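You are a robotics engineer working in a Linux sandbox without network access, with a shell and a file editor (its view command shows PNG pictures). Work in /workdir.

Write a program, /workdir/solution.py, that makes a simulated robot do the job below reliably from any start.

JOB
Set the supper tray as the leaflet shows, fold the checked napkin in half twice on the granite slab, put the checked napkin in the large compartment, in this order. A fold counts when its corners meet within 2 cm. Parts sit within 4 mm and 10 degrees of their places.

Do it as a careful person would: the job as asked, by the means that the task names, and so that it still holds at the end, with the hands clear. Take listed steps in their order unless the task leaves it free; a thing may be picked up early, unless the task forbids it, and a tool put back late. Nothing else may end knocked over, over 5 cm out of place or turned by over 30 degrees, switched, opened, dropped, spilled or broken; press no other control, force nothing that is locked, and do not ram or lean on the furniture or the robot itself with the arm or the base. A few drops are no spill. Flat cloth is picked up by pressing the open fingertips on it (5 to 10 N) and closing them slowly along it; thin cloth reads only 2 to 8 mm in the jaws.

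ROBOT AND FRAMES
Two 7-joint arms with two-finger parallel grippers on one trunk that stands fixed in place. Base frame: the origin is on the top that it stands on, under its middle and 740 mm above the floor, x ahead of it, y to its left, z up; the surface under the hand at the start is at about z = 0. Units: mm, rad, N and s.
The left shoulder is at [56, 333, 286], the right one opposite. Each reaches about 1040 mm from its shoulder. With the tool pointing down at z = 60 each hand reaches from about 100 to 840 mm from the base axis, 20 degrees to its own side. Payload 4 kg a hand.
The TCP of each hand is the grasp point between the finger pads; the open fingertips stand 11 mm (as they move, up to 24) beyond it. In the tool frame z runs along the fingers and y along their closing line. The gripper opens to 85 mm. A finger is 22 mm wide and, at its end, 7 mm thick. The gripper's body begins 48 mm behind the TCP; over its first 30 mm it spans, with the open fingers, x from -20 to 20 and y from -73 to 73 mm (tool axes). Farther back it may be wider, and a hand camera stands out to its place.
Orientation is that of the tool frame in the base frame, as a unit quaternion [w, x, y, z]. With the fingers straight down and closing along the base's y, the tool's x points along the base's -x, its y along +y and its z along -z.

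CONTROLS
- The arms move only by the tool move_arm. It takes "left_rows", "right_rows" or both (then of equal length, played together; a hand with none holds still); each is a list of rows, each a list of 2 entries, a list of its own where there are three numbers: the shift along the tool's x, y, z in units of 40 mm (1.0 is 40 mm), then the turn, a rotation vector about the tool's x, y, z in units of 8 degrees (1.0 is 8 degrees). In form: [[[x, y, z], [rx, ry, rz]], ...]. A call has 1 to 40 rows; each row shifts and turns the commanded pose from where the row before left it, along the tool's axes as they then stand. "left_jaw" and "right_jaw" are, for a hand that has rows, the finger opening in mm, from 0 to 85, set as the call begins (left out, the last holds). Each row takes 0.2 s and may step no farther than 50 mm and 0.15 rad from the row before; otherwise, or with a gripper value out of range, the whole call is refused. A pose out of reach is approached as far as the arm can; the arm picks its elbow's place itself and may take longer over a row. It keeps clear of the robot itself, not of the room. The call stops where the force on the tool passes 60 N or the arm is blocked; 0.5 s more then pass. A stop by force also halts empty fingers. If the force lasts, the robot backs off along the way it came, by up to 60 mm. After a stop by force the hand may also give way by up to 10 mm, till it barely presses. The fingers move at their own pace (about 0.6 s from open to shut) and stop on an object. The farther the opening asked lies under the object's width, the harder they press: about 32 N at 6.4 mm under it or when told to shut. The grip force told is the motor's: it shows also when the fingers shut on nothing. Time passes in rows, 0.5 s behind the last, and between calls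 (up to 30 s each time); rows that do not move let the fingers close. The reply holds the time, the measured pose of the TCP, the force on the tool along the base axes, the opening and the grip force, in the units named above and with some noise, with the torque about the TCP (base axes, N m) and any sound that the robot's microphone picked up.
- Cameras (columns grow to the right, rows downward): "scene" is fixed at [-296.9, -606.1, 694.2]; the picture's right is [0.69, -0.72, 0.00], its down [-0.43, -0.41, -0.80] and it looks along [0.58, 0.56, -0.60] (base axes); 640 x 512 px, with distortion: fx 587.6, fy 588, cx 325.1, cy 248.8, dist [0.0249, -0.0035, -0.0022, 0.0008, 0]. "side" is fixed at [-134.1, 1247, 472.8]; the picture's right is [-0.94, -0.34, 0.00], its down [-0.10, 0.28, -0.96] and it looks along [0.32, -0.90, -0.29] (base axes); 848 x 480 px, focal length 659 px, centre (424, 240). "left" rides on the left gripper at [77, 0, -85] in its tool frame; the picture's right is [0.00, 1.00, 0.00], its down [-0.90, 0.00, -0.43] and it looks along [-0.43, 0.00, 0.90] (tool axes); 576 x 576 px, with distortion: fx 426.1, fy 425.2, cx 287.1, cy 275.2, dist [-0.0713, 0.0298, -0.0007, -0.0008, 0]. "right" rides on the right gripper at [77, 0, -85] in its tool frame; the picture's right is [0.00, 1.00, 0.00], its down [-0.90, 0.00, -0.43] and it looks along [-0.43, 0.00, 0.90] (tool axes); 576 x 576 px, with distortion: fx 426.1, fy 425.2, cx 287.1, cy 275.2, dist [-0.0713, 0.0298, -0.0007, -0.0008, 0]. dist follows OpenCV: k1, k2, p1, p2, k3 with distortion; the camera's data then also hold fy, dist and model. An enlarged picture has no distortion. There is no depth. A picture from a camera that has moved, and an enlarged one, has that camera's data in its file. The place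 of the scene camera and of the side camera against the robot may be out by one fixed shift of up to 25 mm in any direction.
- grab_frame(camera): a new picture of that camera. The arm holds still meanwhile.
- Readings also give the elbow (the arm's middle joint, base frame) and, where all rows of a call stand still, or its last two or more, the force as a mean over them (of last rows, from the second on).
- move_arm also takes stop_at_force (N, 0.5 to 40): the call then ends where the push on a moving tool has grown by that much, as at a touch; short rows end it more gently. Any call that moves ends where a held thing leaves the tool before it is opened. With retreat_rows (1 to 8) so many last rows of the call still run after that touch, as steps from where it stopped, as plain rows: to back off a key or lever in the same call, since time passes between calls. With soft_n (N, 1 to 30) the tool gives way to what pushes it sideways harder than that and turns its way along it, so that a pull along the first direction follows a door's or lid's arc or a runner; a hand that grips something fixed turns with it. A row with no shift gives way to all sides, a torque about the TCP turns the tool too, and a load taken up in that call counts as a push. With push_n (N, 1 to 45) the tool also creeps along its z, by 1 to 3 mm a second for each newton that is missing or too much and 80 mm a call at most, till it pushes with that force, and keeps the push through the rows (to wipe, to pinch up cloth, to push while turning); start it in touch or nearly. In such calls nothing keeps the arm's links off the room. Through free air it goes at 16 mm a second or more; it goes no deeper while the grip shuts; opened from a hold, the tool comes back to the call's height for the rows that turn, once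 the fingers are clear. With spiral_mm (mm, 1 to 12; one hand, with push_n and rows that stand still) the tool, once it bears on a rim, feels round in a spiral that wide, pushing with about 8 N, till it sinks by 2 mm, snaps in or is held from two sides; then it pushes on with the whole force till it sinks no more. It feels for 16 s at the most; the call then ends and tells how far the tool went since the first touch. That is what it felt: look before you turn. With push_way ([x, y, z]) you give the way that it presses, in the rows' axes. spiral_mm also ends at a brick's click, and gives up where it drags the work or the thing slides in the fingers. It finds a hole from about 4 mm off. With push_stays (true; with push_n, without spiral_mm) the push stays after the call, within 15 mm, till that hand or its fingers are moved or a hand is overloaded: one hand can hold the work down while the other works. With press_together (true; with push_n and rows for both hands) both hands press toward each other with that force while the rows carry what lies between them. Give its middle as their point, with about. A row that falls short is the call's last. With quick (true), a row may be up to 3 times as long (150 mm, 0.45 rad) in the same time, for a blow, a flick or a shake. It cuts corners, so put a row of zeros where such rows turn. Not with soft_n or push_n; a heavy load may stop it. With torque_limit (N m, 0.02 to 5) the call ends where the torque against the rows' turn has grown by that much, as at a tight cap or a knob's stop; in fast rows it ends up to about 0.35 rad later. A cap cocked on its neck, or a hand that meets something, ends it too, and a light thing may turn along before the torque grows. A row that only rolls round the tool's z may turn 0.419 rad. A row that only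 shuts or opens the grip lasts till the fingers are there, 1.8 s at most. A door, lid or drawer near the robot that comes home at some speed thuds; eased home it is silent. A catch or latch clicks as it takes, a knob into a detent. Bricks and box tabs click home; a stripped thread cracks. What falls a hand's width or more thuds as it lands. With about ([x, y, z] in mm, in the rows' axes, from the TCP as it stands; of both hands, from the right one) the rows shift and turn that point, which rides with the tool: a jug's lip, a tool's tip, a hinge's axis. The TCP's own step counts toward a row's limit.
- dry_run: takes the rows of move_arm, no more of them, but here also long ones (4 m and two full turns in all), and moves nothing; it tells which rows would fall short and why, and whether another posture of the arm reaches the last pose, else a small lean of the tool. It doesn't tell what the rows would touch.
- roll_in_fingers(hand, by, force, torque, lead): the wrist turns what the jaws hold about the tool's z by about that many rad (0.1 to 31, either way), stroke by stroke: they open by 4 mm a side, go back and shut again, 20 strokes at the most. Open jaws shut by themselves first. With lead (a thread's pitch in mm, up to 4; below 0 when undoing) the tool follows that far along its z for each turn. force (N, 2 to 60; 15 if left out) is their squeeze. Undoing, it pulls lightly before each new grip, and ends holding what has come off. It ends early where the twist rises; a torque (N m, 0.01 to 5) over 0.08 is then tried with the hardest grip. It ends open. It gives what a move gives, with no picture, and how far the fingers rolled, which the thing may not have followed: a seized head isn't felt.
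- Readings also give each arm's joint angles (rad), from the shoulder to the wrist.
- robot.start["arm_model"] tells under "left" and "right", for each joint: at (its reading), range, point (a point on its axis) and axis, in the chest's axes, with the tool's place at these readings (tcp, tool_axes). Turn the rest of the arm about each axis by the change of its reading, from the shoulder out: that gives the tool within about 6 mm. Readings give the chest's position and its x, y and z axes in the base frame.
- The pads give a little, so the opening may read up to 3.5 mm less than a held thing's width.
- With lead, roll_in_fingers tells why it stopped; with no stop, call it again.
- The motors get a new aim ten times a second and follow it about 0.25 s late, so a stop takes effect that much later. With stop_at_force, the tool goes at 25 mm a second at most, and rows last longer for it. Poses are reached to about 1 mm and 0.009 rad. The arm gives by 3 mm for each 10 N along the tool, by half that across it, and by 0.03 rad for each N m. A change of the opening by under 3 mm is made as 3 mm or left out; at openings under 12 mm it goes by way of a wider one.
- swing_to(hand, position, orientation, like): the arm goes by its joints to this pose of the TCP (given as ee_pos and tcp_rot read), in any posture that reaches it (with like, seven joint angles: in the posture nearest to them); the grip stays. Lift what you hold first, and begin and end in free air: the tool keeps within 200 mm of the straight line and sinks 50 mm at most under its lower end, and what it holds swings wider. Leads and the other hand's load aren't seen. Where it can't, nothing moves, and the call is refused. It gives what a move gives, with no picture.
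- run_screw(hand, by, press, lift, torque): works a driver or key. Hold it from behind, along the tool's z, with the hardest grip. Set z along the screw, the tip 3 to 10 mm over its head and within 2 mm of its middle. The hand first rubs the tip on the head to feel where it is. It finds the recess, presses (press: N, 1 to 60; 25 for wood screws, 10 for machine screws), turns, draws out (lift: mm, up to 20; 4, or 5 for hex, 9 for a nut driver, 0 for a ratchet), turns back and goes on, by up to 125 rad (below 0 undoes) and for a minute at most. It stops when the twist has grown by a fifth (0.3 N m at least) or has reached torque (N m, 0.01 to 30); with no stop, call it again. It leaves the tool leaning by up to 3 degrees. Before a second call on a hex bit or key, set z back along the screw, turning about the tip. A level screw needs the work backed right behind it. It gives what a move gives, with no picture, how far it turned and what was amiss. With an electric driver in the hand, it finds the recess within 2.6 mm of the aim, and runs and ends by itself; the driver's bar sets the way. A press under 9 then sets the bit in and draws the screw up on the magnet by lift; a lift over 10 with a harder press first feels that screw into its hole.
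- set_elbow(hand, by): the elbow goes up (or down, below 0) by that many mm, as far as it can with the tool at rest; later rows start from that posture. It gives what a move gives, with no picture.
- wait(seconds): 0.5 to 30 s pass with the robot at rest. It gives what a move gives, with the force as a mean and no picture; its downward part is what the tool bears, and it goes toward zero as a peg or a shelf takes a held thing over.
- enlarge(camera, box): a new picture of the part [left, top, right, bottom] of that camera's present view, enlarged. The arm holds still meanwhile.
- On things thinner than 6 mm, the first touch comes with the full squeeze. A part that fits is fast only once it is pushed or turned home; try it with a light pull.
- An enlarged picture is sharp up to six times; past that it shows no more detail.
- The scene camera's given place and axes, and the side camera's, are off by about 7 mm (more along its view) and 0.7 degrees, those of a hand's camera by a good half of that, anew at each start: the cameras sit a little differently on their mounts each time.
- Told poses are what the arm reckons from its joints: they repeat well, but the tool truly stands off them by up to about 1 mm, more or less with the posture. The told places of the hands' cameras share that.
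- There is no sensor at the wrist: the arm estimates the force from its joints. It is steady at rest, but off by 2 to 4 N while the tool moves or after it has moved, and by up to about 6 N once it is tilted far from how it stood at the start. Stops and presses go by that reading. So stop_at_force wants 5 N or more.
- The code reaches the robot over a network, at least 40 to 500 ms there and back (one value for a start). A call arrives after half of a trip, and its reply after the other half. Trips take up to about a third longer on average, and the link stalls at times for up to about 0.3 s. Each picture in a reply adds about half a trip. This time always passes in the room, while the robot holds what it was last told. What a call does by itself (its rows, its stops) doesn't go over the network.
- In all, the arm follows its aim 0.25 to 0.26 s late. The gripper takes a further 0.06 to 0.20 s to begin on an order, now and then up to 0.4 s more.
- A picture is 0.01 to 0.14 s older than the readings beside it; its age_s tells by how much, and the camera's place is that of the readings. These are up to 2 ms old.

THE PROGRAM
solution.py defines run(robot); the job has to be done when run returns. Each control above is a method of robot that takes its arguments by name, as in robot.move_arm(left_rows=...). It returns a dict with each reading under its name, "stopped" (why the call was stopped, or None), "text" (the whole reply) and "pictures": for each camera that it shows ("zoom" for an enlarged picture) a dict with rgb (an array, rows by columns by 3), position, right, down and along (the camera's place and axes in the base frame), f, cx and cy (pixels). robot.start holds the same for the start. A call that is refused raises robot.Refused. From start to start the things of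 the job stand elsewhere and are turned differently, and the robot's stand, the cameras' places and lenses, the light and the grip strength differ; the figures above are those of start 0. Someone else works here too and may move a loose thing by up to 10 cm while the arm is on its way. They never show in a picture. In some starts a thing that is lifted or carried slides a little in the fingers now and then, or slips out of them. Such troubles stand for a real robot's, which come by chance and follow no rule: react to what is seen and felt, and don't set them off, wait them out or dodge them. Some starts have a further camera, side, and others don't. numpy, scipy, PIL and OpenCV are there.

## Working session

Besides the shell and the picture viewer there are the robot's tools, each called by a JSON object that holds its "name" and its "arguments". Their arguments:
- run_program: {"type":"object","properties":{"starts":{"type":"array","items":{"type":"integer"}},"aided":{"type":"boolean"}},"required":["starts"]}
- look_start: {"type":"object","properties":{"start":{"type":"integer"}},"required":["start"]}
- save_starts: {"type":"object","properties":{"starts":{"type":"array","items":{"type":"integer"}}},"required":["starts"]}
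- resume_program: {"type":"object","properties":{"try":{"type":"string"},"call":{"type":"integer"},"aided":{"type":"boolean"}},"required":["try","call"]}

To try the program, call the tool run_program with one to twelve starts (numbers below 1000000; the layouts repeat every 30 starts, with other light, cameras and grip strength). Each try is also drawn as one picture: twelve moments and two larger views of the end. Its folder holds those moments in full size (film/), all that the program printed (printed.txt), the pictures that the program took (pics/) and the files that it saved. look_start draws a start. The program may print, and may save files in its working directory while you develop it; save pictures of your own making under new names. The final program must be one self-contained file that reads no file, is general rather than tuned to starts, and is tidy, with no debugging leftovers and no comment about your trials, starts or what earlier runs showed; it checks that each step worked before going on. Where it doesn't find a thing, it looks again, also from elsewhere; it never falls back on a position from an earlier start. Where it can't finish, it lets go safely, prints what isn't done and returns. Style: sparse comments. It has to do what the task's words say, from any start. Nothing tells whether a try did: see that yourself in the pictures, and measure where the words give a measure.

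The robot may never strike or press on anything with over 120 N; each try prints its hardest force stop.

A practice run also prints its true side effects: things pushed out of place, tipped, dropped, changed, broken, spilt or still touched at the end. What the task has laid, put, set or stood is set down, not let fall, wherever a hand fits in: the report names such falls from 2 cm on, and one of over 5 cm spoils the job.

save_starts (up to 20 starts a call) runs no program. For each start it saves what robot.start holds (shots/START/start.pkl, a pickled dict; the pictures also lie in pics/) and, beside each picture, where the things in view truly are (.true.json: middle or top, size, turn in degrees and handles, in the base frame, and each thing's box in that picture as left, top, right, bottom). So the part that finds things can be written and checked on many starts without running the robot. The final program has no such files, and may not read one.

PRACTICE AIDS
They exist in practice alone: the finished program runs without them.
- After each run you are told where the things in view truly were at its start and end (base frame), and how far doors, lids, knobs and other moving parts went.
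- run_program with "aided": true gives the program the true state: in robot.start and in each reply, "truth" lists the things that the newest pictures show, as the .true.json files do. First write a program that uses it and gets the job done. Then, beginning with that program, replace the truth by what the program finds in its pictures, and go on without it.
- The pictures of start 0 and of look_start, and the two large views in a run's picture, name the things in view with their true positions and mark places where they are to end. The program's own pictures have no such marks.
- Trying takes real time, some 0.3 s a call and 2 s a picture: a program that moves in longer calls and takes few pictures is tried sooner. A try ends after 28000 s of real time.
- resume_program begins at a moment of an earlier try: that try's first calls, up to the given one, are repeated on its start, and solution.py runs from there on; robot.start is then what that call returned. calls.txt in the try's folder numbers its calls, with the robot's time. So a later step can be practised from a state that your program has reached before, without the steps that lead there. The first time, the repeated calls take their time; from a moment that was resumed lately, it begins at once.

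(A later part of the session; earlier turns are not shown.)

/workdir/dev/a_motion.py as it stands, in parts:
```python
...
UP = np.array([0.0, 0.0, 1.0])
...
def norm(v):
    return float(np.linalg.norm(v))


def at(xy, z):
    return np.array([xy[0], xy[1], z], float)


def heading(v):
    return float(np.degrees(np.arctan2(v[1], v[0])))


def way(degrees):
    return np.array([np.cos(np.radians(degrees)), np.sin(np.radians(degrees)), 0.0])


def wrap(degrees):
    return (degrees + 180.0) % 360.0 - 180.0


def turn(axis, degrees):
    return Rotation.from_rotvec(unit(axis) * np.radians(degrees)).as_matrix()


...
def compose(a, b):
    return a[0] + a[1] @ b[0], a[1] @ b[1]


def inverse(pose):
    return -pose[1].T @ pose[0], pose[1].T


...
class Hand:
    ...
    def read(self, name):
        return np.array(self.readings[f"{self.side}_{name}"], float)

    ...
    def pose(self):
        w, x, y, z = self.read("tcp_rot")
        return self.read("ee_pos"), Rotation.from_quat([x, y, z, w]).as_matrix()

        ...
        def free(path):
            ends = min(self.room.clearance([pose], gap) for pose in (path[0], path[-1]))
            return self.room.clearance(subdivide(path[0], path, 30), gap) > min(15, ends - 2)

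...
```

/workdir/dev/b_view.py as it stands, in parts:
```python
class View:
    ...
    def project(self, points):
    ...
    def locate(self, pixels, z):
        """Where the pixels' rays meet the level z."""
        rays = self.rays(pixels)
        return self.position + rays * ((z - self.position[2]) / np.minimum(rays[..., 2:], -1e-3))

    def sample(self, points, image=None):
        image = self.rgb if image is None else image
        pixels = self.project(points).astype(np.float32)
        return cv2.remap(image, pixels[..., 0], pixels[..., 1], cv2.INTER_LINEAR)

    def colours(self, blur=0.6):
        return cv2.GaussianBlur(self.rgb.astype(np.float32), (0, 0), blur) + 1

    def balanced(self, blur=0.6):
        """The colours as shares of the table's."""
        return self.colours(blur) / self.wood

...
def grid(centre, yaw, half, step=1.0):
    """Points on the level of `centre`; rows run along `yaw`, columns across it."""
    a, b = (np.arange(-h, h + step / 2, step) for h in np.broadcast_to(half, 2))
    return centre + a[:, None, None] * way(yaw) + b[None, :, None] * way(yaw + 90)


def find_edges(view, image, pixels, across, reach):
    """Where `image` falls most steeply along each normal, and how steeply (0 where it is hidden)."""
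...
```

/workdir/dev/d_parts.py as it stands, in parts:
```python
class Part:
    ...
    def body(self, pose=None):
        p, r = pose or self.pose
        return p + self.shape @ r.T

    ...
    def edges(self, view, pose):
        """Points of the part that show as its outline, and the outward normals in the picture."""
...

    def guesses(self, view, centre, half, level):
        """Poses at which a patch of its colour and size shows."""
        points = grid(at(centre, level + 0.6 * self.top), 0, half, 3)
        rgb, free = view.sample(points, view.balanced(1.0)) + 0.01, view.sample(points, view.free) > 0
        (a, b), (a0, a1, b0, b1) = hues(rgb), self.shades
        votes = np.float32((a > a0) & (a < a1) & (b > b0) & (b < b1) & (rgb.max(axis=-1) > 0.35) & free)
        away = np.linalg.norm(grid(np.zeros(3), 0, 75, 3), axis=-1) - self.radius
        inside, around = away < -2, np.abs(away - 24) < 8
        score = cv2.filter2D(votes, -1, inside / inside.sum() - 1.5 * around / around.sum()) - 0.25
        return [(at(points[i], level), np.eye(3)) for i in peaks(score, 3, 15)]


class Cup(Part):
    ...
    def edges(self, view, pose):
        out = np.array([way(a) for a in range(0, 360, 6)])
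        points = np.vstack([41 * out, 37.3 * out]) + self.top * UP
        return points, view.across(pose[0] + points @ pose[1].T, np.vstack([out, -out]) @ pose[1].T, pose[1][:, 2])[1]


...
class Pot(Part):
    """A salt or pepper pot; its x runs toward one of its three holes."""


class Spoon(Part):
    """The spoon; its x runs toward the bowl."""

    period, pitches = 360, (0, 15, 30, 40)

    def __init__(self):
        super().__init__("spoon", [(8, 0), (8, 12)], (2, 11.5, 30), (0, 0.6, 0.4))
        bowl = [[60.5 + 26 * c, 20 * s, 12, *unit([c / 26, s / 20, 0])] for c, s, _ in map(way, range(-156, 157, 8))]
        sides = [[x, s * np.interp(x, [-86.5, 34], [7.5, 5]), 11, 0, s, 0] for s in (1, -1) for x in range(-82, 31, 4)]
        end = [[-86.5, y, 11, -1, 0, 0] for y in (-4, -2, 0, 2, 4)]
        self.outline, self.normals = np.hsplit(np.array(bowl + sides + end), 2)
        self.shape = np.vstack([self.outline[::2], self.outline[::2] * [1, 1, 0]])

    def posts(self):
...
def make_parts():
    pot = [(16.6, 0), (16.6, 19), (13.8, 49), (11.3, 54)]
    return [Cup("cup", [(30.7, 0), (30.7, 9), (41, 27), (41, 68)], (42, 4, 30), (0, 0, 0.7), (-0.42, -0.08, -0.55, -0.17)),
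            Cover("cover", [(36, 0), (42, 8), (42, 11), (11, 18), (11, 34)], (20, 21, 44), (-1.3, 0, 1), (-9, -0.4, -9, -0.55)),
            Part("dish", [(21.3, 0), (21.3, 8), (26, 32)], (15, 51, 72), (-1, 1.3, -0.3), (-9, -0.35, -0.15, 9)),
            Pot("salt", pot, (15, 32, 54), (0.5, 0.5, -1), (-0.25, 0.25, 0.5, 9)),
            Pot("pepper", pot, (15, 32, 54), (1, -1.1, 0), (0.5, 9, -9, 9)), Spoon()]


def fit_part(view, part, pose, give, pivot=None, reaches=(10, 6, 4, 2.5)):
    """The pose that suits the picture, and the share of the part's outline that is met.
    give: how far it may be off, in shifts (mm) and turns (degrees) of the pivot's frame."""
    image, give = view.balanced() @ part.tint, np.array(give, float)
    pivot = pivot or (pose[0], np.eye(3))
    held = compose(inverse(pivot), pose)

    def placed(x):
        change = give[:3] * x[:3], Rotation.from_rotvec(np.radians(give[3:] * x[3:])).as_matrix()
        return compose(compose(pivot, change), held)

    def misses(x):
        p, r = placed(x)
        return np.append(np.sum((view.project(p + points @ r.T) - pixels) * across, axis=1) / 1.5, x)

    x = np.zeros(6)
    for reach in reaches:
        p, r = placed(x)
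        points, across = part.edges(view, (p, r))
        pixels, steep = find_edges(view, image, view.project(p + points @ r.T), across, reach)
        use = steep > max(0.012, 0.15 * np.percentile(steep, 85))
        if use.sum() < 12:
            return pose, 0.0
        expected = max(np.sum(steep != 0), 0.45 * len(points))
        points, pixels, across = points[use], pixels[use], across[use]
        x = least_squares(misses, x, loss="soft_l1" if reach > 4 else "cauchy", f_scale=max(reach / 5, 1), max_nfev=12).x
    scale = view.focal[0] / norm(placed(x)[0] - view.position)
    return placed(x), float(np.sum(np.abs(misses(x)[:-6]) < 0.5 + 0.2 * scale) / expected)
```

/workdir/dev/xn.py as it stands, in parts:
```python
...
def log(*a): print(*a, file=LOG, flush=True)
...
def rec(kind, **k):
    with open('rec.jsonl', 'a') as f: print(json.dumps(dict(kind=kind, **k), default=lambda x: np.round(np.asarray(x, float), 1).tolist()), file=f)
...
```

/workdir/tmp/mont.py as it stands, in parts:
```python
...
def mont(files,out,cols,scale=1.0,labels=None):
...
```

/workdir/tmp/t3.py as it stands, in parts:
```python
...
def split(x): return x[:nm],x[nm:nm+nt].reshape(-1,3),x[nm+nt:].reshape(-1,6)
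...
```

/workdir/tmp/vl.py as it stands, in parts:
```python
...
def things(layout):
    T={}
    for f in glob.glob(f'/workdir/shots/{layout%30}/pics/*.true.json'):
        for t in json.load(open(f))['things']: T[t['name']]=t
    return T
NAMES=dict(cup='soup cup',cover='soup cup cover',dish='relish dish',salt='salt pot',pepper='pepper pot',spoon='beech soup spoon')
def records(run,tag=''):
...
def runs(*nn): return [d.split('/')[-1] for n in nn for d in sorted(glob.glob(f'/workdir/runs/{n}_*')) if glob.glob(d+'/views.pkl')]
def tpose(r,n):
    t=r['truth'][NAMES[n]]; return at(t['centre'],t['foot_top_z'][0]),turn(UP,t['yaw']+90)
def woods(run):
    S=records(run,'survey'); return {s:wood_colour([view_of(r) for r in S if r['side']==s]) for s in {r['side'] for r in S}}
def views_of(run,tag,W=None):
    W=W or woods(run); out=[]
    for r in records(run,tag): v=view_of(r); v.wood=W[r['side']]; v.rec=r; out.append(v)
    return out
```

```bash
cd /workdir; python - <<'EOF'
import re
s=open('dev/d_parts.py').read()
s=s.replace("points = np.vstack([41 * out, 37.3 * out])","points = np.vstack([40.7 * out, 37.8 * out])")
s=s.replace("[[60.5 + 26 * c, 20 * s, 12,","[[62.3 + 26.2 * c, 20 * s, 12,").replace("np.interp(x, [-86.5, 34], [7.5, 5])","np.interp(x, [-86, 34], [6.9, 4.4])").replace("end = [[-86.5, y,","end = [[-85.3, y,")
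s=s.replace('''    """A salt or pepper pot; its x runs toward one of its three holes."""
''','''    """A salt or pepper pot; its x runs toward one of its three holes."""

    def turned(self, view, pose):
        top = pose[0] + self.top * pose[1][:, 2]
        light = np.log(view.sample(grid(top, 0, 11, 0.25), view.colours()[..., 0]))
        dark = ndimage.gaussian_filter(light, 9) - ndimage.gaussian_filter(light, 2.5)
        scores = []
        for yaw in range(120):
            holes = [np.rint(44 + 22 * way(yaw + a)).astype(int) for a in (0, 120, 240)]
            three = np.array([dark[i - 9:i + 10, j - 9:j + 10] for i, j, _ in holes])
            scores.append(np.max(three.min(axis=0) + three.mean(axis=0)))
        if max(scores) < 0.12:
            return pose
        self.period = 120
        return pose[0], turn(pose[1][:, 2], np.argmax(scores) - heading(pose[1][:, 0])) @ pose[1]
''')
s=s.replace('''    def guesses(self, view, centre, half, level):
        """Poses at which a patch''','''    def turned(self, view, pose):
        """The pose, with a turn about the part's axis where marks show it."""
        return pose

    def guesses(self, view, centre, half, level):
        """Poses at which a patch''')
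s=s.replace('''    return placed(x), float(np.sum(np.abs(misses(x)[:-6]) < 0.5 + 0.2 * scale) / expected)''','''    return placed(x), float(np.sum(np.abs(misses(x)[:-6]) < 0.5 + 0.5 * scale) / expected)''')
open('dev/d_parts.py','w').write(s)
EOF
cat > tmp/t19.py <<'EOF'
exec(open('/workdir/tmp/vl.py').read())
PARTS={p.name:p for p in make_parts()}; rng=np.random.default_rng(0)
RUNS=[r for r in runs('025')+['024_start5402'] if records(r,'near')]
WW={r:woods(r) for r in RUNS}
for n in sys.argv[1].split(','):
  part=PARTS[n]
  for tag in sys.argv[2].split(','):
    E=[]
    for run in RUNS:
      for v in views_of(run,tag+' '+n,WW[run]):
        tp=tpose(v.rec,n); t=v.rec['truth'][NAMES[n]]; hp=v.rec['pose']; R=hp[1]; F=turn(UP,heading(-R[:,0]))
        if tag in ('lifted','over'):
            P,q=fit_part(v,part,(tp[0]+R@(rng.normal(0,2.5,3)*[1,0.1,1]),tp[1]),(5,1,5,1,4 if n=='cup' else 1.5,1),hp,reaches=(22,14,8,5,3))
        elif tag=='after':
            P,q=fit_part(v,part,(tp[0]+rng.normal(0,1.5,3),tp[1]),(4,4,4,4,4,4))
        else: P,q=fit_part(v,part,(tp[0]+at(rng.normal(0,1.5,2),0),tp[1]),(8,8,0,0,0,8*(n=='spoon')))
        if n in('salt','pepper'): P=part.turned(v,(P[0],P[1]@turn(UP,40)))
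        c=P[0]+P[1][:,2]*t['size'][2]/2; dy=wrap(heading(P[1][:,0])-heading(tp[1][:,0]))
        if n in('salt','pepper'): dy=(dy+60)%120-60
        E.append([*((c-t['centre'])@F),dy,*(P[1][:,2]@F*57)[:2],t['tilt'],q,int(run[-4:])])
    E=np.array(E); print(n,tag,len(E),'med',np.median(E[:,:6],0),'sd',np.std(E[:,:6],0),'q',np.sort(E[:,7]).round(2)[[0,1,len(E)//2]].tolist())
    if len(sys.argv)>3: print(E)
EOF
python tmp/t19.py cup,cover,dish,salt,pepper,spoon near,hover,lifted,over,after
```

```text
cup near 13 med [-0.4 -0.1  0.   0.   0.   0. ] sd [0.9 0.9 0.  0.  0.  0. ] q [0.89, 0.92, 0.98]
cup hover 13 med [ 0.3 -0.2  0.   0.   0.   0. ] sd [1.  1.8 0.  0.  0.  0. ] q [0.44, 0.87, 0.9]
cup lifted 10 med [ 0.5 -0.2 -0.6  0.   0.  -0.3] sd [0.9 1.4 1.4 0.1 2.2 0.4] q [0.48, 0.7, 0.85]
cup over 10 med [ 0.1  0.4  2.   0.   0.2 -0. ] sd [2.6 1.9 2.9 0.1 3.5 0.2] q [0.44, 0.57, 0.78]
cup after 10 med [ 0.2 -0.2  0.9 -0.   0.4  0.5] sd [0.7 0.8 0.7 0.  0.5 1.6] q [0.84, 0.88, 0.95]
cover near 11 med [ 0.2 -0.2  0.   0.   0.   0. ] sd [0.6 0.7 0.  0.  0.  0. ] q [1.0, 1.0, 1.0]
cover hover 11 med [-0.1 -0.6  0.   0.   0.   0. ] sd [0.8 0.8 0.  0.  0.  0. ] q [1.0, 1.0, 1.0]
cover lifted 11 med [-0.  -0.6  0.5  0.   1.2  0.2] sd [0.8 0.9 0.3 0.  0.6 0.2] q [1.0, 1.0, 1.0]
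cover over 11 med [-0.4 -0.4  0.7  0.  -0.   0.1] sd [0.7 0.7 1.4 0.1 3.9 0.2] q [0.84, 0.88, 0.94]
cover after 11 med [ 0.1 -0.4  0.8 -0.1  1.4  0.1] sd [0.8 0.8 0.4 0.3 0.8 0.2] q [0.95, 0.95, 0.99]
dish near 11 med [-0.3 -0.6  0.   0.   0.   0. ] sd [0.6 0.8 0.  0.  0.  0. ] q [1.0, 1.0, 1.0]
dish hover 11 med [-0.2 -0.1  0.   0.   0.   0. ] sd [0.8 0.8 0.  0.  0.  0. ] q [0.89, 0.93, 1.0]
dish lifted 10 med [ 1.2 -0.3 -1.5  0.  -1.5 -0.1] sd [1.3 0.7 1.1 0.1 1.8 0.1] q [0.93, 0.95, 1.0]
dish over 10 med [ 0.8 -0.6 -1.   0.  -2.2 -0.1] sd [1.2 1.  1.3 0.1 2.2 0.2] q [0.96, 0.97, 1.0]
dish after 10 med [ 0.6 -0.  -0.5 -0.  -0.7 -0.1] sd [0.8 0.8 0.9 0.4 0.8 0.5] q [0.76, 1.0, 1.0]
salt near 11 med [-0.4 -0.4  0.   0.   0.   0. ] sd [0.7 0.7 0.  0.5 0.  0. ] q [0.81, 0.86, 0.99]
salt hover 11 med [ 0.1 -0.6 -0.   0.   0.   0. ] sd [0.6 0.5 0.  1.  0.  0. ] q [0.78, 0.98, 1.0]
salt lifted 10 med [ 0.5 -0.3 -0.3  0.  -0.  -0.1] sd [ 2.   1.2  3.3 19.9  3.2  2.5] q [0.51, 0.6, 0.73]
salt over 10 med [ 0.2 -0.7  0.7  0.5 -0.1  0. ] sd [ 3.3  2.   3.7 14.7  6.4  4.3] q [0.51, 0.56, 0.67]
salt after 10 med [ 1.6 -0.7 -2.4 -0.5 -0.5 -0.1] sd [0.9 0.5 0.7 0.9 0.6 0.5] q [0.92, 0.93, 0.96]
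pepper near 10 med [-0.2 -0.3  0.   0.   0.   0. ] sd [0.4 0.6 0.  1.  0.  0. ] q [0.53, 0.56, 0.63]
pepper hover 10 med [ 0.4 -0.4 -0.   0.   0.   0. ] sd [0.6 1.1 0.  1.1 0.  0. ] q [0.96, 0.97, 0.99]
pepper lifted 10 med [ 1.2 -0.4 -0.3 -0.   0.   0.1] sd [0.8 0.9 0.5 0.9 0.2 0.3] q [0.69, 0.73, 0.76]
pepper over 10 med [ 1.1 -0.2 -0.5 -0.  -0.   0. ] sd [0.9 1.  0.3 1.  0.3 1. ] q [0.71, 0.73, 0.76]
pepper after 10 med [ 3.8 -0.  -6.6  0.5  1.5 -0.2] sd [1.  1.  2.2 0.7 0.8 0.5] q [0.9, 0.9, 0.92]
spoon near 14 med [ 0.2  0.  -0.5  0.1  0.   0. ] sd [0.7 0.7 0.  0.4 0.  0. ] q [1.0, 1.0, 1.0]
spoon hover 13 med [ 0.8 -0.1 -0.5  0.3  0.   0. ] sd [0.8 0.8 0.  0.4 0.  0. ] q [0.77, 0.88, 0.98]
spoon lifted 12 med [ 0.9  0.1  4.1 -0.1  0.4 -0. ] sd [12.   0.9  4.2  0.3  1.8  0.1] q [0.63, 0.65, 0.8]
spoon over 12 med [ 0.6 -0.2  9.3  0.   0.4  0. ] sd [10.8  0.8  3.9  0.3  1.6  0.1] q [0.6, 0.65, 0.8]
spoon after 12 med [-0.5 -0.3  4.2  0.1  2.7 -0. ] sd [0.6 0.9 2.1 0.5 1.3 0.5] q [0.92, 0.92, 0.95]
```

```bash
cd /workdir; python tmp/t19.py cup,cover,salt,spoon over 1; python tmp/t17.py over cup,salt,spoon "(4,4,4,2,2,2)" > /dev/null
```

```text
cup over 10 med [ 0.  -0.6  1.6 -0.   0.2 -0.1] sd [4.4 2.3 3.1 0.3 3.2 1.4] q [0.37, 0.5, 0.78]
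[[   0.3   -0.7    2.    -0.    -2.1   -0.5    2.     0.9 5431. ]
 [  -0.2    0.5    0.    -0.     0.4    0.     0.     0.9 5433. ]
 [ -13.4   -7.2    8.9   -0.1    7.7   -0.2    0.     0.4 5434. ]
 [   1.8   -0.5    2.3   -0.     0.1    0.3    1.     1.  5437. ]
 [  -0.7    0.2   -1.8   -0.1    2.8    0.4    1.     0.7 5440. ]
 [   1.    -0.8    2.3    0.    -0.7   -0.2    1.     0.8 5441. ]
 [   2.6    1.2    2.3   -0.2   -4.    -0.3    2.     0.8 5443. ]
 [   2.1   -0.6    1.2   -0.    -1.5   -0.2    2.     1.  5444. ]
 [  -1.6    0.5   -1.8   -0.1    3.1    0.1    0.     0.6 5453. ]
 [  -1.7   -2.9   -2.7    1.1    4.     4.6    5.     0.5 5402. ]]
cover over 11 med [-0.4 -0.4  0.5 -0.   0.5 -0. ] sd [0.9 0.7 0.8 0.  2.1 0.2] q [0.91, 0.91, 0.94]
[[  -0.8   -0.2    0.4   -0.     0.     0.2    0.     0.9 5431. ]
 [  -0.5   -0.4    0.5    0.1    1.7   -0.     0.     0.9 5433. ]
 [  -0.9    1.5    0.7   -0.1    0.5    0.4    1.     1.  5434. ]
 [   2.1   -0.8    0.5    0.1    2.7   -0.1    0.     0.9 5437. ]
 [   0.8   -0.1    0.4    0.    -0.1    0.1    1.     1.  5440. ]
 [   0.2   -0.5    1.2    0.     1.5   -0.1    0.     1.  5441. ]
 [  -0.4    1.     2.2   -0.1   -4.    -0.     0.     1.  5443. ]
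 [  -0.4    0.2    0.4   -0.     0.2   -0.1    0.     0.9 5444. ]
 [  -0.8   -0.6    0.8   -0.     1.7    0.2    0.     1.  5453. ]
 [  -0.6   -0.8    2.6    0.1   -3.6   -0.1    0.     0.9 5453. ]
 [  -0.4   -0.4    0.5   -0.     2.3    0.1    0.     0.9 5402. ]]
salt over 10 med [-0.8 -0.7  0.7  1.  -0.1 -0.1] sd [ 4.5  1.9  4.  22.2  8.8  4.2] q [0.56, 0.56, 0.67]
[[  -6.     4.2   12.2   47.7   -0.1   11.1    0.     0.6 5431. ]
 [  -1.2   -1.9    0.7    2.    -0.3   -1.6    1.     0.6 5433. ]
 [   0.8    0.7    0.4   -0.     0.3   -0.2    0.     0.7 5434. ]
 [  -8.6   -0.9    0.7   38.6  -21.7   -0.1    0.     0.9 5437. ]
 [   0.3   -0.5    0.7   -0.     0.3    0.     0.     0.6 5440. ]
 [  -0.3   -1.2    0.4    1.    -0.    -0.2    0.     0.8 5441. ]
 [   0.7    0.2    0.3    1.    -0.1   -0.2    0.     0.7 5443. ]
 [  -1.9    3.2    5.8  -26.    -0.     9.2    0.     0.7 5444. ]
 [ -12.7   -0.8    7.4   39.3  -22.5    0.4    0.     0.7 5453. ]
 [   1.3   -0.8    0.1    0.    -0.1   -0.1    0.     0.7 5402. ]]
spoon over 12 med [ 0.7 -0.3  9.9  0.   0.4  0.1] sd [10.6  0.8  3.9  0.3  1.8  0.1] q [0.65, 0.65, 0.8]
[[ -26.    -0.4   15.9    0.2   -0.2    0.1    0.     0.6 5431. ]
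 [   1.6   -0.2    9.8   -0.     0.4    0.     1.     0.8 5433. ]
 [   2.     1.9   10.2    0.1    0.4   -0.2    1.     0.8 5434. ]
 [   1.     1.2   10.     0.7    0.3   -0.2    0.     0.8 5434. ]
 [   0.    -0.6    6.8    0.     3.4    0.1    0.     0.8 5437. ]
 [  -0.4   -0.6   10.6   -0.3    0.1    0.1    0.     0.7 5440. ]
 [ -28.3    0.6   16.1    0.4   -1.2   -0.1    0.     0.6 5443. ]
 [   0.6   -0.3   10.9    0.     0.5    0.     1.     0.8 5444. ]
 [  -0.8   -0.4    7.1   -0.1    3.7    0.1    1.     0.8 5444. ]
 [   0.9   -0.1    2.4   -0.4    0.1    0.2    0.     1.  5453. ]
 [   1.7   -0.5    8.5   -0.2    0.3    0.1    1.     0.8 5453. ]
 [   3.5   -0.     4.4    0.5    4.8   -0.     0.     0.8 5402. ]]
```

View /workdir/tmp/m1.png

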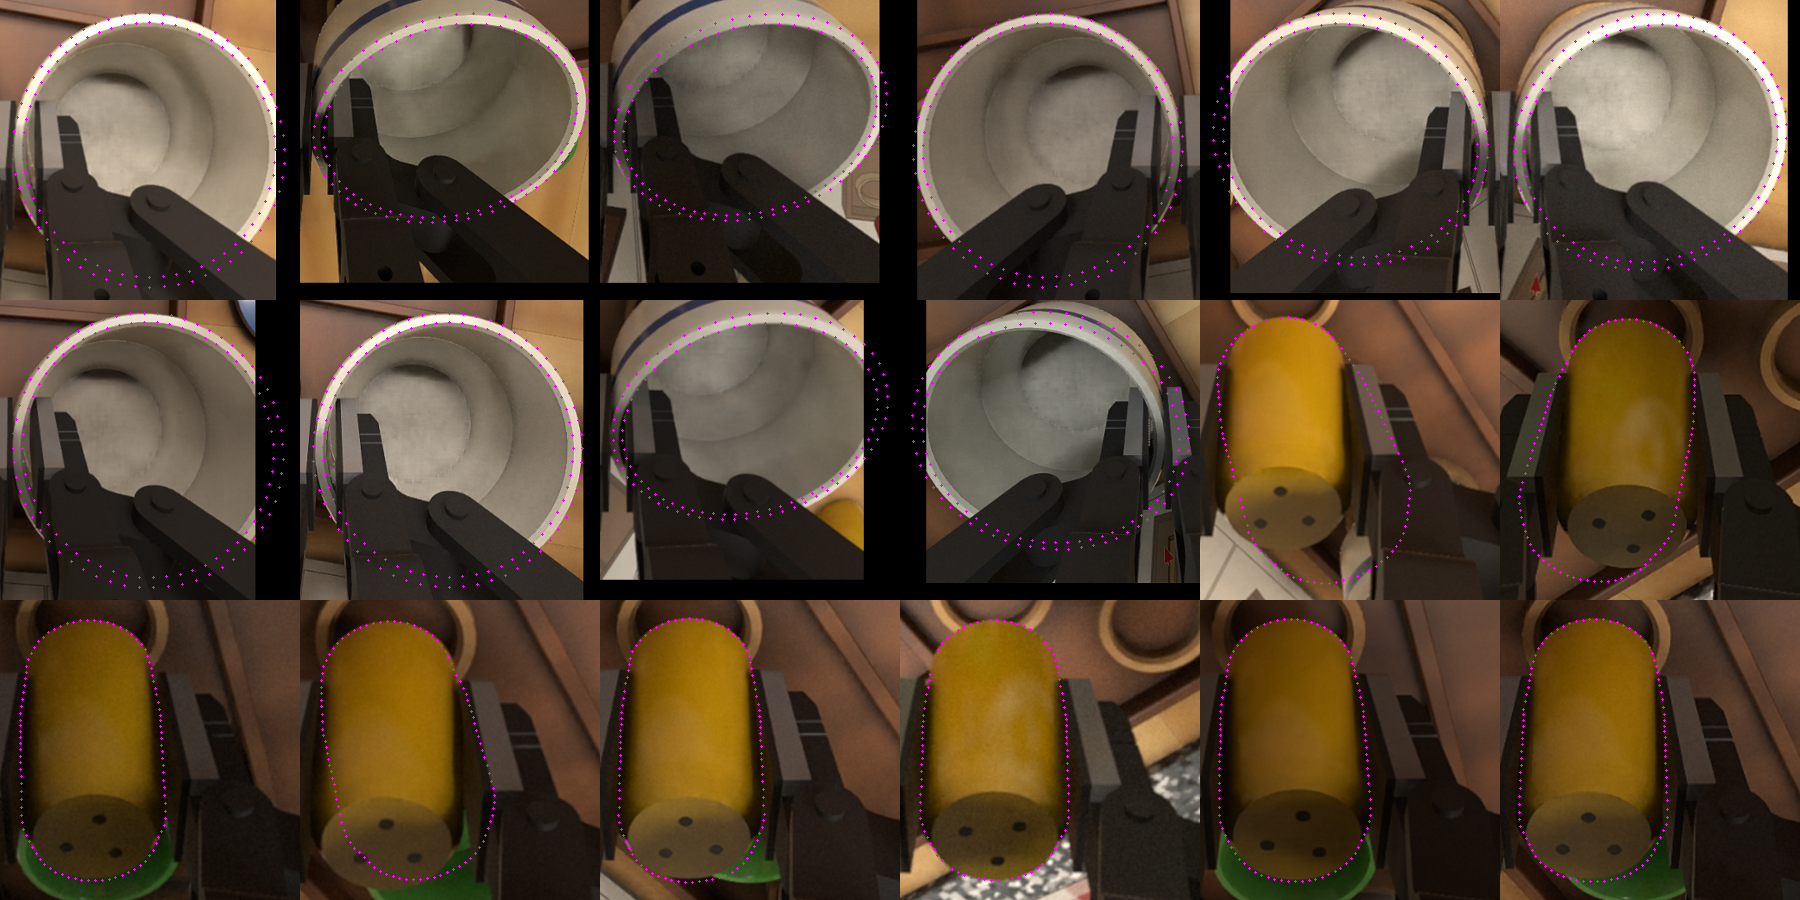

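```bash
cd /workdir; python - <<'EOF'
s=open('dev/d_parts.py').read()
i=s.index('def fit_part')
s=s[:i]+'''def fit_part(view, part, pose, give, pivot=None):
    """The pose that suits the picture, and the share of the part's outline that is met.
    give: how far it may be off, in shifts (mm) and turns (degrees) of the pivot's frame."""
    image, give = view.balanced() @ part.tint, np.array(give, float)
    pivot = pivot or (pose[0], np.eye(3))
    held, scale = compose(inverse(pivot), pose), view.focal[0] / norm(pose[0] - view.position)

    def placed(x):
        change = give[:3] * x[:3], Rotation.from_rotvec(np.radians(give[3:] * x[3:])).as_matrix()
        return compose(compose(pivot, change), held)

    def shown(x, points):
        p, r = placed(x)
        return view.project(p + points @ r.T)

    points, across = part.edges(view, pose)
    counts = np.where(give[:3] > 1, np.clip(give[:3] * scale, 2, 20), 0).astype(int)
    shifts = np.array(list(product(*(np.arange(-n, n + 1) * 2.5 / max(n, 1) for n in counts))))
    world = pose[0] + points @ pose[1].T + (shifts * give[:3] @ pivot[1].T)[:, None]
    soft = cv2.GaussianBlur(image, (0, 0), 0.6 + 0.35 * scale)
    slope = np.stack(np.gradient(soft)[::-1], axis=-1) * view.free[..., None]
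    slope /= np.linalg.norm(slope, axis=-1, keepdims=True) + 0.012
    score = np.clip(-np.sum(view.sample(world, slope) * across, axis=-1), 0, None) ** 2
    x = np.append(shifts[np.argmax(score.mean(axis=1) * (1 - 0.015 * np.sum(shifts ** 2, axis=1)))], np.zeros(3))

    for reach in np.array([2.5, 1.6, 1.0, 1.0]) * (1 + 0.7 * scale):
        points, across = part.edges(view, placed(x))
        pixels, steep = find_edges(view, image, shown(x, points), across, reach)
        use = steep > max(0.01, 0.15 * np.percentile(steep, 85))
        for _ in range(4):
            here = shown(x, points)
            miss = np.sum((here - pixels) * across, axis=1) / (0.7 + 0.5 * scale)
            jac = np.array([np.sum((shown(x + d, points) - here) * across, axis=1) for d in 0.01 * np.eye(6)])
            jac *= 100 / (0.7 + 0.5 * scale)
            weight = use / (1 + 3 * miss ** 2)
            x = x - np.linalg.solve(jac * weight @ jac.T + np.eye(6), jac @ (weight * miss) + x)
    return placed(x), float(np.sum(use & (np.abs(miss) < 1.1)) / max(np.sum(steep != 0), 0.45 * len(points)))
'''
open('dev/d_parts.py','w').write(s)
EOF
sed -i 's/,hp,reaches=(22,14,8,5,3))/,hp)/; s/(5,1,5,1,4 if n==.cup. else 1.5,1)/(4,1,4 if n!="spoon" else 1.5,1,3 if n=="cup" else 1.5,1)/; s/rng.normal(0,2.5,3)\*\[1,0.1,1\]/rng.normal(0,2.5,3)*[1,0.1,1 if n!="spoon" else 0.4]/; s/(tp\[0\]+rng.normal(0,1.5,3),tp\[1\]),(4,4,4,4,4,4)/(tp[0]+at(rng.normal(0,1.5,2),0),tp[1]),(4,4,0.3,3,3,3)/' tmp/t19.py;  python tmp/t19.py cup,cover,dish,salt,pepper,spoon near,hover,lifted,over,after
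```

```text
cup near 13 med [-0.4 -0.1  0.   0.   0.   0. ] sd [0.9 0.9 0.  0.  0.  0. ] q [0.88, 0.91, 0.97]
cup hover 13 med [ 0.3 -0.2  0.   0.   0.   0. ] sd [1.  1.8 0.  0.  0.  0. ] q [0.44, 0.85, 0.91]
cup lifted 10 med [ 1.  -0.3  0.3  0.1 -0.7 -0.1] sd [1.2 0.6 1.2 0.1 1.2 0.3] q [0.44, 0.7, 0.85]
cup over 10 med [-0.1 -0.2  1.3  0.1  0.2 -0. ] sd [1.2 0.8 1.2 0.1 1.6 0.2] q [0.54, 0.69, 0.89]
cup after 10 med [ 0.3  0.1  0.1 -0.   0.3 -0.2] sd [0.6 1.1 1.2 0.1 0.3 0.9] q [0.84, 0.86, 0.94]
cover near 11 med [ 0.2 -0.2  0.   0.   0.   0. ] sd [0.6 0.7 0.  0.  0.  0. ] q [1.0, 1.0, 1.0]
cover hover 11 med [-0.1 -0.6  0.   0.   0.   0. ] sd [0.8 0.8 0.  0.  0.  0. ] q [1.0, 1.0, 1.0]
cover lifted 11 med [-0.  -0.6  0.5  0.   1.   0.2] sd [0.8 0.8 0.3 0.  0.5 0.2] q [1.0, 1.0, 1.0]
cover over 11 med [-0.4 -0.4  0.5 -0.   1.   0.1] sd [0.9 0.6 0.3 0.  0.7 0.2] q [0.91, 0.91, 0.95]
cover after 11 med [ 0.1 -0.4  0.1 -0.   0.5  0.1] sd [0.9 0.8 0.1 0.1 0.9 0.2] q [0.97, 0.97, 0.99]
dish near 11 med [-0.3 -0.6  0.   0.   0.   0. ] sd [0.6 0.8 0.  0.  0.  0. ] q [1.0, 1.0, 1.0]
dish hover 11 med [-0.3 -0.1  0.   0.   0.   0. ] sd [0.8 0.8 0.  0.  0.  0. ] q [0.76, 0.9, 1.0]
dish lifted 10 med [ 1.  -0.3 -1.7  0.  -2.8 -0. ] sd [1.  0.7 0.4 0.  1.1 0.1] q [0.84, 0.85, 0.92]
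dish over 10 med [ 1.1 -0.6 -1.5  0.  -2.8 -0. ] sd [0.9 1.  0.8 0.1 1.2 0.2] q [0.79, 0.84, 0.89]
dish after 10 med [ 0.  -0.  -0.1  0.1 -0.5 -0.1] sd [0.8 0.8 0.1 1.6 0.7 0.5] q [0.66, 1.0, 1.0]
salt near 11 med [-0.6 -0.1  0.   0.   0.   0. ] sd [0.9 0.7 0.  0.6 0.  0. ] q [0.54, 0.56, 0.63]
salt hover 11 med [ 0.2 -0.6 -0.   0.   0.   0. ] sd [0.6 0.5 0.  0.9 0.  0. ] q [0.78, 0.94, 0.97]
salt lifted 10 med [ 0.8 -0.3 -0.2  0.  -0.1 -0. ] sd [ 1.9  0.5  3.3 13.1  0.7  0.3] q [0.53, 0.56, 0.73]
salt over 10 med [ 0.4 -0.5  0.2  0.5 -0.1  0.1] sd [1.  0.6 1.2 0.9 0.3 0.2] q [0.47, 0.51, 0.67]
salt after 10 med [ 0.6 -0.6 -0.1 -0.  -1.7 -0.3] sd [0.8 0.4 0.  0.7 0.5 0.7] q [0.84, 0.86, 0.92]
pepper near 10 med [-0.5 -0.7 -0.   0.   0.   0. ] sd [0.9 1.  0.  1.1 0.  0. ] q [0.42, 0.44, 0.48]
pepper hover 10 med [ 0.4 -0.4 -0.   0.   0.   0. ] sd [0.6 1.1 0.  1.  0.  0. ] q [0.88, 0.89, 0.95]
pepper lifted 10 med [ 1.1 -0.4 -0.4 -0.  -0.2  0.1] sd [0.8 0.8 0.5 0.9 0.3 0.3] q [0.69, 0.73, 0.76]
pepper over 10 med [ 0.8  0.  -0.3  0.  -0.1 -0. ] sd [0.7 1.  0.2 0.9 0.3 0.6] q [0.71, 0.73, 0.76]
pepper after 10 med [ 0.7  0.  -0.1  0.  -1.6 -0.3] sd [1.  0.9 0.  0.7 0.5 0.9] q [0.71, 0.72, 0.77]
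spoon near 14 med [ 0.2  0.  -0.5  0.   0.   0. ] sd [0.7 0.7 0.  0.4 0.  0. ] q [0.97, 0.98, 1.0]
spoon hover 13 med [ 0.8 -0.1 -0.5  0.1  0.   0. ] sd [0.8 0.8 0.  0.4 0.  0. ] q [0.59, 0.66, 0.96]
spoon lifted 12 med [-0.1 -0.   0.5 -0.1  1.  -0.1] sd [0.8 0.8 0.8 0.2 1.  0.2] q [0.47, 0.52, 0.8]
spoon over 12 med [-1.   0.   0.  -0.1  0.7 -0.1] sd [1.  0.5 1.4 0.2 0.9 0.1] q [0.47, 0.47, 0.58]
spoon after 12 med [-0.6 -0.2 -0.3  0.2 -1.  -0.1] sd [0.6 1.  0.1 0.5 0.9 0.4] q [0.62, 0.63, 0.9]
```

```bash
cd /workdir; cat > tmp/t20.py <<'EOF'
exec(open('/workdir/tmp/vl.py').read())
PARTS={p.name:p for p in make_parts()}
RUNS=[r for r in runs('025')+['024_start5402'] if records(r,'near')]
WW={r:woods(r) for r in RUNS}
np.set_printoptions(precision=2)
for n in ('dish','cover','salt','pepper'):
  part=PARTS[n]
  for tag in ('near','hover','lifted','over','after'):
    res=[]
    for run in RUNS:
      for v in views_of(run,tag+' '+n,WW[run]):
        tp=tpose(v.rec,n); t=v.rec['truth'][NAMES[n]]
        if t['tilt']>1: continue
        P,q=fit_part(v,part,tp,(1,1,0.3,0.3,0.3,0))
        pts,ac=part.edges(v,P); W=P[0]+pts@P[1].T; px=v.project(W); f,st=find_edges(v,v.balanced()@part.tint,px,ac,6)
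        d=np.sum((f-px)*ac,1)*np.linalg.norm(W-v.position,axis=1)/v.focal[0]
        res+=[(z,e) for z,e,s in zip(pts[:,2],d,st) if s>0.015]
    res=np.array(res); B=[-1,0.5,4,7.5,8.5,12,20,28,33,40,48,52,55]
    print(n,tag,' '.join('%g:%.2f(%d)'%(b,np.median(res[(res[:,0]>a)&(res[:,0]<=b),1]),k) for a,b in zip(B,B[1:]) for k in [((res[:,0]>a)&(res[:,0]<=b)).sum()] if k>8))
EOF
python tmp/t20.py
```

```text
dish near 33:-0.09(1100)
dish hover 0.5:-0.48(102) 20:-0.48(11) 28:-0.06(18) 33:-0.06(895)
dish lifted 0.5:-1.31(145) 4:-0.52(15) 12:-0.43(14) 20:-0.15(23) 28:0.05(18) 33:-0.04(332)
dish over 0.5:-1.47(140) 4:-0.43(14) 12:-0.28(13) 20:-0.13(21) 28:0.13(17) 33:-0.01(344)
dish after 0.5:-0.54(73) 28:-0.04(18) 33:-0.02(869)
cover near 12:0.08(1100)
cover hover 8.5:-0.03(320) 12:0.06(585)
cover lifted 8.5:-0.04(320) 12:0.11(366)
cover over 8.5:-0.04(322) 12:0.12(360)
cover after 8.5:-0.07(309) 12:0.10(606)
salt near 20:-0.81(1100)
salt hover 0.5:-0.15(322) 4:-0.46(21) 7.5:-0.57(16) 8.5:-0.40(11) 12:-0.52(21) 20:-0.48(109) 28:-0.38(58) 33:-0.29(31) 40:-0.27(60) 48:-0.22(56) 52:-0.21(243) 55:-0.12(137)
salt lifted 0.5:-0.05(216) 55:-0.04(78)
salt over 0.5:-0.01(214) 55:0.02(74)
salt after 0.5:-0.31(301) 4:0.15(18) 7.5:-0.95(16) 8.5:-0.71(10) 12:-0.77(20) 20:-0.62(90) 28:-0.13(57) 33:-0.06(29) 40:-0.17(53) 48:-0.14(55) 52:-0.15(198) 55:-0.20(153)
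pepper near 20:-1.04(1000)
pepper hover 0.5:-0.19(301) 4:-0.47(18) 7.5:-0.48(18) 8.5:-0.57(11) 12:-0.55(17) 20:-0.63(89) 28:-0.50(55) 33:-0.40(31) 40:-0.38(54) 48:-0.28(54) 52:-0.45(200) 55:-0.08(152)
pepper lifted 0.5:-0.08(220) 55:-0.04(112)
pepper over 0.5:-0.03(177) 55:-0.01(95)
pepper after 0.5:-0.41(303) 4:-2.32(18) 7.5:-1.94(16) 8.5:-1.60(11) 12:-1.39(19) 20:-0.81(91) 28:-0.11(55) 33:-0.08(28) 40:-0.25(56) 48:-0.67(52) 52:-0.74(201) 55:-0.05(150)
```

```bash
cd /workdir; sed -i 's/\[(21.3, 0), (21.3, 8), (26, 32)\]/[(19.8, 0), (23, 16), (26, 32)]/; s/pot = \[(16.6, 0), (16.6, 19), (13.8, 49), (11.3, 54)\]/pot = [(16.6, 0), (16.1, 19), (13.6, 49), (11.3, 54)]/' dev/d_parts.py
cat > tmp/t21.py <<'EOF'
exec(open('/workdir/tmp/vl.py').read())
PARTS={p.name:p for p in make_parts()}
for run in (runs('025')+['024_start5402'])[int(sys.argv[2]):int(sys.argv[3])]:
  V=views_of(run,'survey'); line=run[-4:]
  for n in sys.argv[1].split(','):
    part=PARTS[n]; T=things(int(run[-4:])); t=T[NAMES[n]] if NAMES[n] in T else V[-1].rec['truth'][NAMES[n]]; t0=time.time(); F=[]
    for v in V:
        c=v.locate(np.array([288.,230.]),0)
        for g in part.guesses(v,c,420,0):
            P,q=fit_part(v,part,g,(5,5,0,0,0,3*(n=='spoon'))); F.append((q,norm((P[0]-t['centre'])[:2]),P[0]))
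    good=sorted([f for f in F if f[1]<25],key=lambda f:-f[0]); bad=sorted([f for f in F if f[1]>=25],key=lambda f:-f[0])
    line+='\n   %s %s | %s %.1fs'%(n,' '.join('%.2f(%d)'%f[:2] for f in good),' '.join('%.2f%s'%(f[0],f[2][:2].round()) for f in bad[:3]),time.time()-t0)
  print(line)
EOF
python tmp/t21.py cup,cover,dish,salt,pepper,spoon 0 5
```

```text
5430
   cup 0.76(18) 0.58(15) 0.52(14) | 0.36[559. 111.] 0.33[ 225. -376.] 0.33[ 222. -377.] 0.8s
   cover 1.00(13) 0.98(4) 0.98(4) 0.34(15) | 0.25[721.  64.] 0.18[720.  67.] 0.4s
   dish 1.00(11) 1.00(11) 0.87(14) 0.86(14) 0.82(17) 0.82(17) |  0.3s
   salt 0.76(12) 0.57(13) | 0.53[422. 657.] 0.48[345. 660.] 0.3s
   pepper 0.58(12) 0.58(12) 0.54(9) |  0.3s
   spoon 0.85(15) 0.75(14) | 0.58[537.  80.] 0.54[519. 376.] 0.52[546. -14.] 6.1s
5431
   cup 0.97(2) 0.92(11) 0.92(11) 0.91(11) 0.74(13) 0.74(13) 0.74(13) 0.59(14) | 0.31[261. 298.] 0.30[ 683. -574.] 0.28[463. 322.] 0.6s
   cover 1.00(2) 1.00(12) 1.00(12) 1.00(12) 1.00(11) |  0.3s
   dish 1.00(12) 1.00(12) 1.00(12) 0.89(3) 0.89(3) 0.89(3) 0.81(12) 0.81(12) |  0.4s
   salt 0.90(12) 0.89(0) 0.89(0) 0.89(0) 0.89(12) 0.87(12) 0.79(12) 0.76(12) 0.76(13) 0.72(2) 0.72(2) 0.71(2) |  0.5s
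   pepper 0.88(3) 0.88(3) 0.75(12) 0.73(12) 0.66(12) 0.62(10) | 0.27[ 602. -255.] 0.3s
   spoon 0.85(11) 0.82(2) | 0.65[ 72. 730.] 0.60[ 539. -530.] 0.54[496. 107.] 6.2s
5433
   cup 1.00(4) 0.99(4) 0.88(4) | 0.39[ 730. -261.] 0.35[ 208. -388.] 0.28[ 209. -726.] 0.7s
   cover 1.00(2) 1.00(5) 1.00(5) 1.00(5) 0.89(7) | 0.34[ 712. -180.] 0.4s
   dish 1.00(0) 1.00(0) 1.00(0) 1.00(6) 1.00(6) 0.89(6) 0.89(6) 0.88(6) 0.79(5) 0.79(5) | 0.56[ 736. -322.] 0.5s
   salt 0.93(3) 0.83(4) 0.83(4) 0.83(4) 0.78(3) | 0.56[341. 301.] 0.49[248. 299.] 0.33[258. 298.] 0.5s
   pepper 0.88(4) 0.83(3) 0.82(3) 0.73(2) | 0.38[600. -28.] 0.37[596. -43.] 0.36[581. -17.] 0.6s
   spoon  | 0.58[518.  92.] 0.57[ 529. -262.] 0.55[515.  17.] 5.9s
5434
   cup 0.98(5) 0.90(1) 0.89(1) 0.89(1) | 0.37[ 248. -738.] 0.28[ 225. -734.] 0.27[277. 491.] 0.6s
   cover 1.00(3) 1.00(3) 1.00(3) 0.73(9) | 0.39[ 704. -184.] 0.39[ 704. -184.] 0.3s
   dish 0.93(5) 0.93(5) 0.88(2) 0.88(2) 0.88(2) 0.86(5) | 0.50[ 731. -325.] 0.50[ 731. -325.] 0.48[ 731. -325.] 0.4s
   salt 0.92(6) 0.92(6) 0.69(3) 0.69(3) 0.61(3) 0.57(5) 0.56(5) |  0.3s
   pepper 0.93(7) 0.90(7) 0.90(7) 0.89(4) 0.77(2) 0.70(2) 0.56(5) | 0.37[595. -45.] 0.37[595. -45.] 0.34[574. -22.] 0.5s
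   spoon 0.93(2) | 0.63[518.   6.] 0.57[ 69. 942.] 0.54[519.  20.] 5.9s
5436
   cup 0.99(3) 0.96(1) 0.96(0) 0.95(1) 0.95(1) 0.74(2) | 0.31[ 678. -561.] 0.31[ 80. 360.] 0.30[  82. -302.] 0.8s
   cover 1.00(3) 1.00(1) 1.00(1) | 0.41[ 711. -481.] 0.41[ 711. -481.] 0.3s
   dish 0.71(0) 0.64(4) 0.64(4) 0.64(4) | 0.33[ 737. -617.] 0.24[ 734. -605.] 0.24[ 735. -620.] 0.4s
   salt 0.99(3) 0.99(3) 0.93(1) 0.90(1) 0.89(1) 0.85(6) 0.84(6) 0.84(6) 0.80(1) 0.75(2) 0.75(2) | 0.65[339.  87.] 0.6s
   pepper 0.89(5) 0.88(5) 0.88(6) 0.84(1) 0.72(1) | 0.27[ 589. -250.] 0.27[ 592. -253.] 0.4s
   spoon  | 0.67[ 513. -205.] 0.62[ 69. 741.] 0.61[ 163. -303.] 6.1s
```

```bash
cd /workdir; cat > tmp/t22.py <<'EOF'
exec(open('/workdir/tmp/vl.py').read())
PARTS={p.name:p for p in make_parts()}; part=PARTS['spoon']; ims=[]
for run in ['025_start5433','025_start5436','025_start5434']:
  V=views_of(run,'survey'); tp=tpose(V[-1].rec,'spoon')
  for v in V[:3] if run[-1] in '6' else V[:]:
    px=v.project(part.body(tp)); 
    if px.min()<-30 or px.max()>600: continue
    im=np.ascontiguousarray(v.rgb[...,::-1]); im[v.free==0]//=2
    for g in part.guesses(v,v.locate(np.array([288.,230.]),0),420,0):
        for a in v.project(part.body(g)).round().astype(int): cv2.circle(im,tuple(a),1,(255,0,255),-1)
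    cv2.rectangle(im,tuple((px.min(0)-10).astype(int)),tuple((px.max(0)+10).astype(int)),(0,255,0),1)
    ims.append(im)
mont(ims[:6],'tmp/m1.png',3)
EOF
python tmp/t22.py
```

```text
(no output)
```

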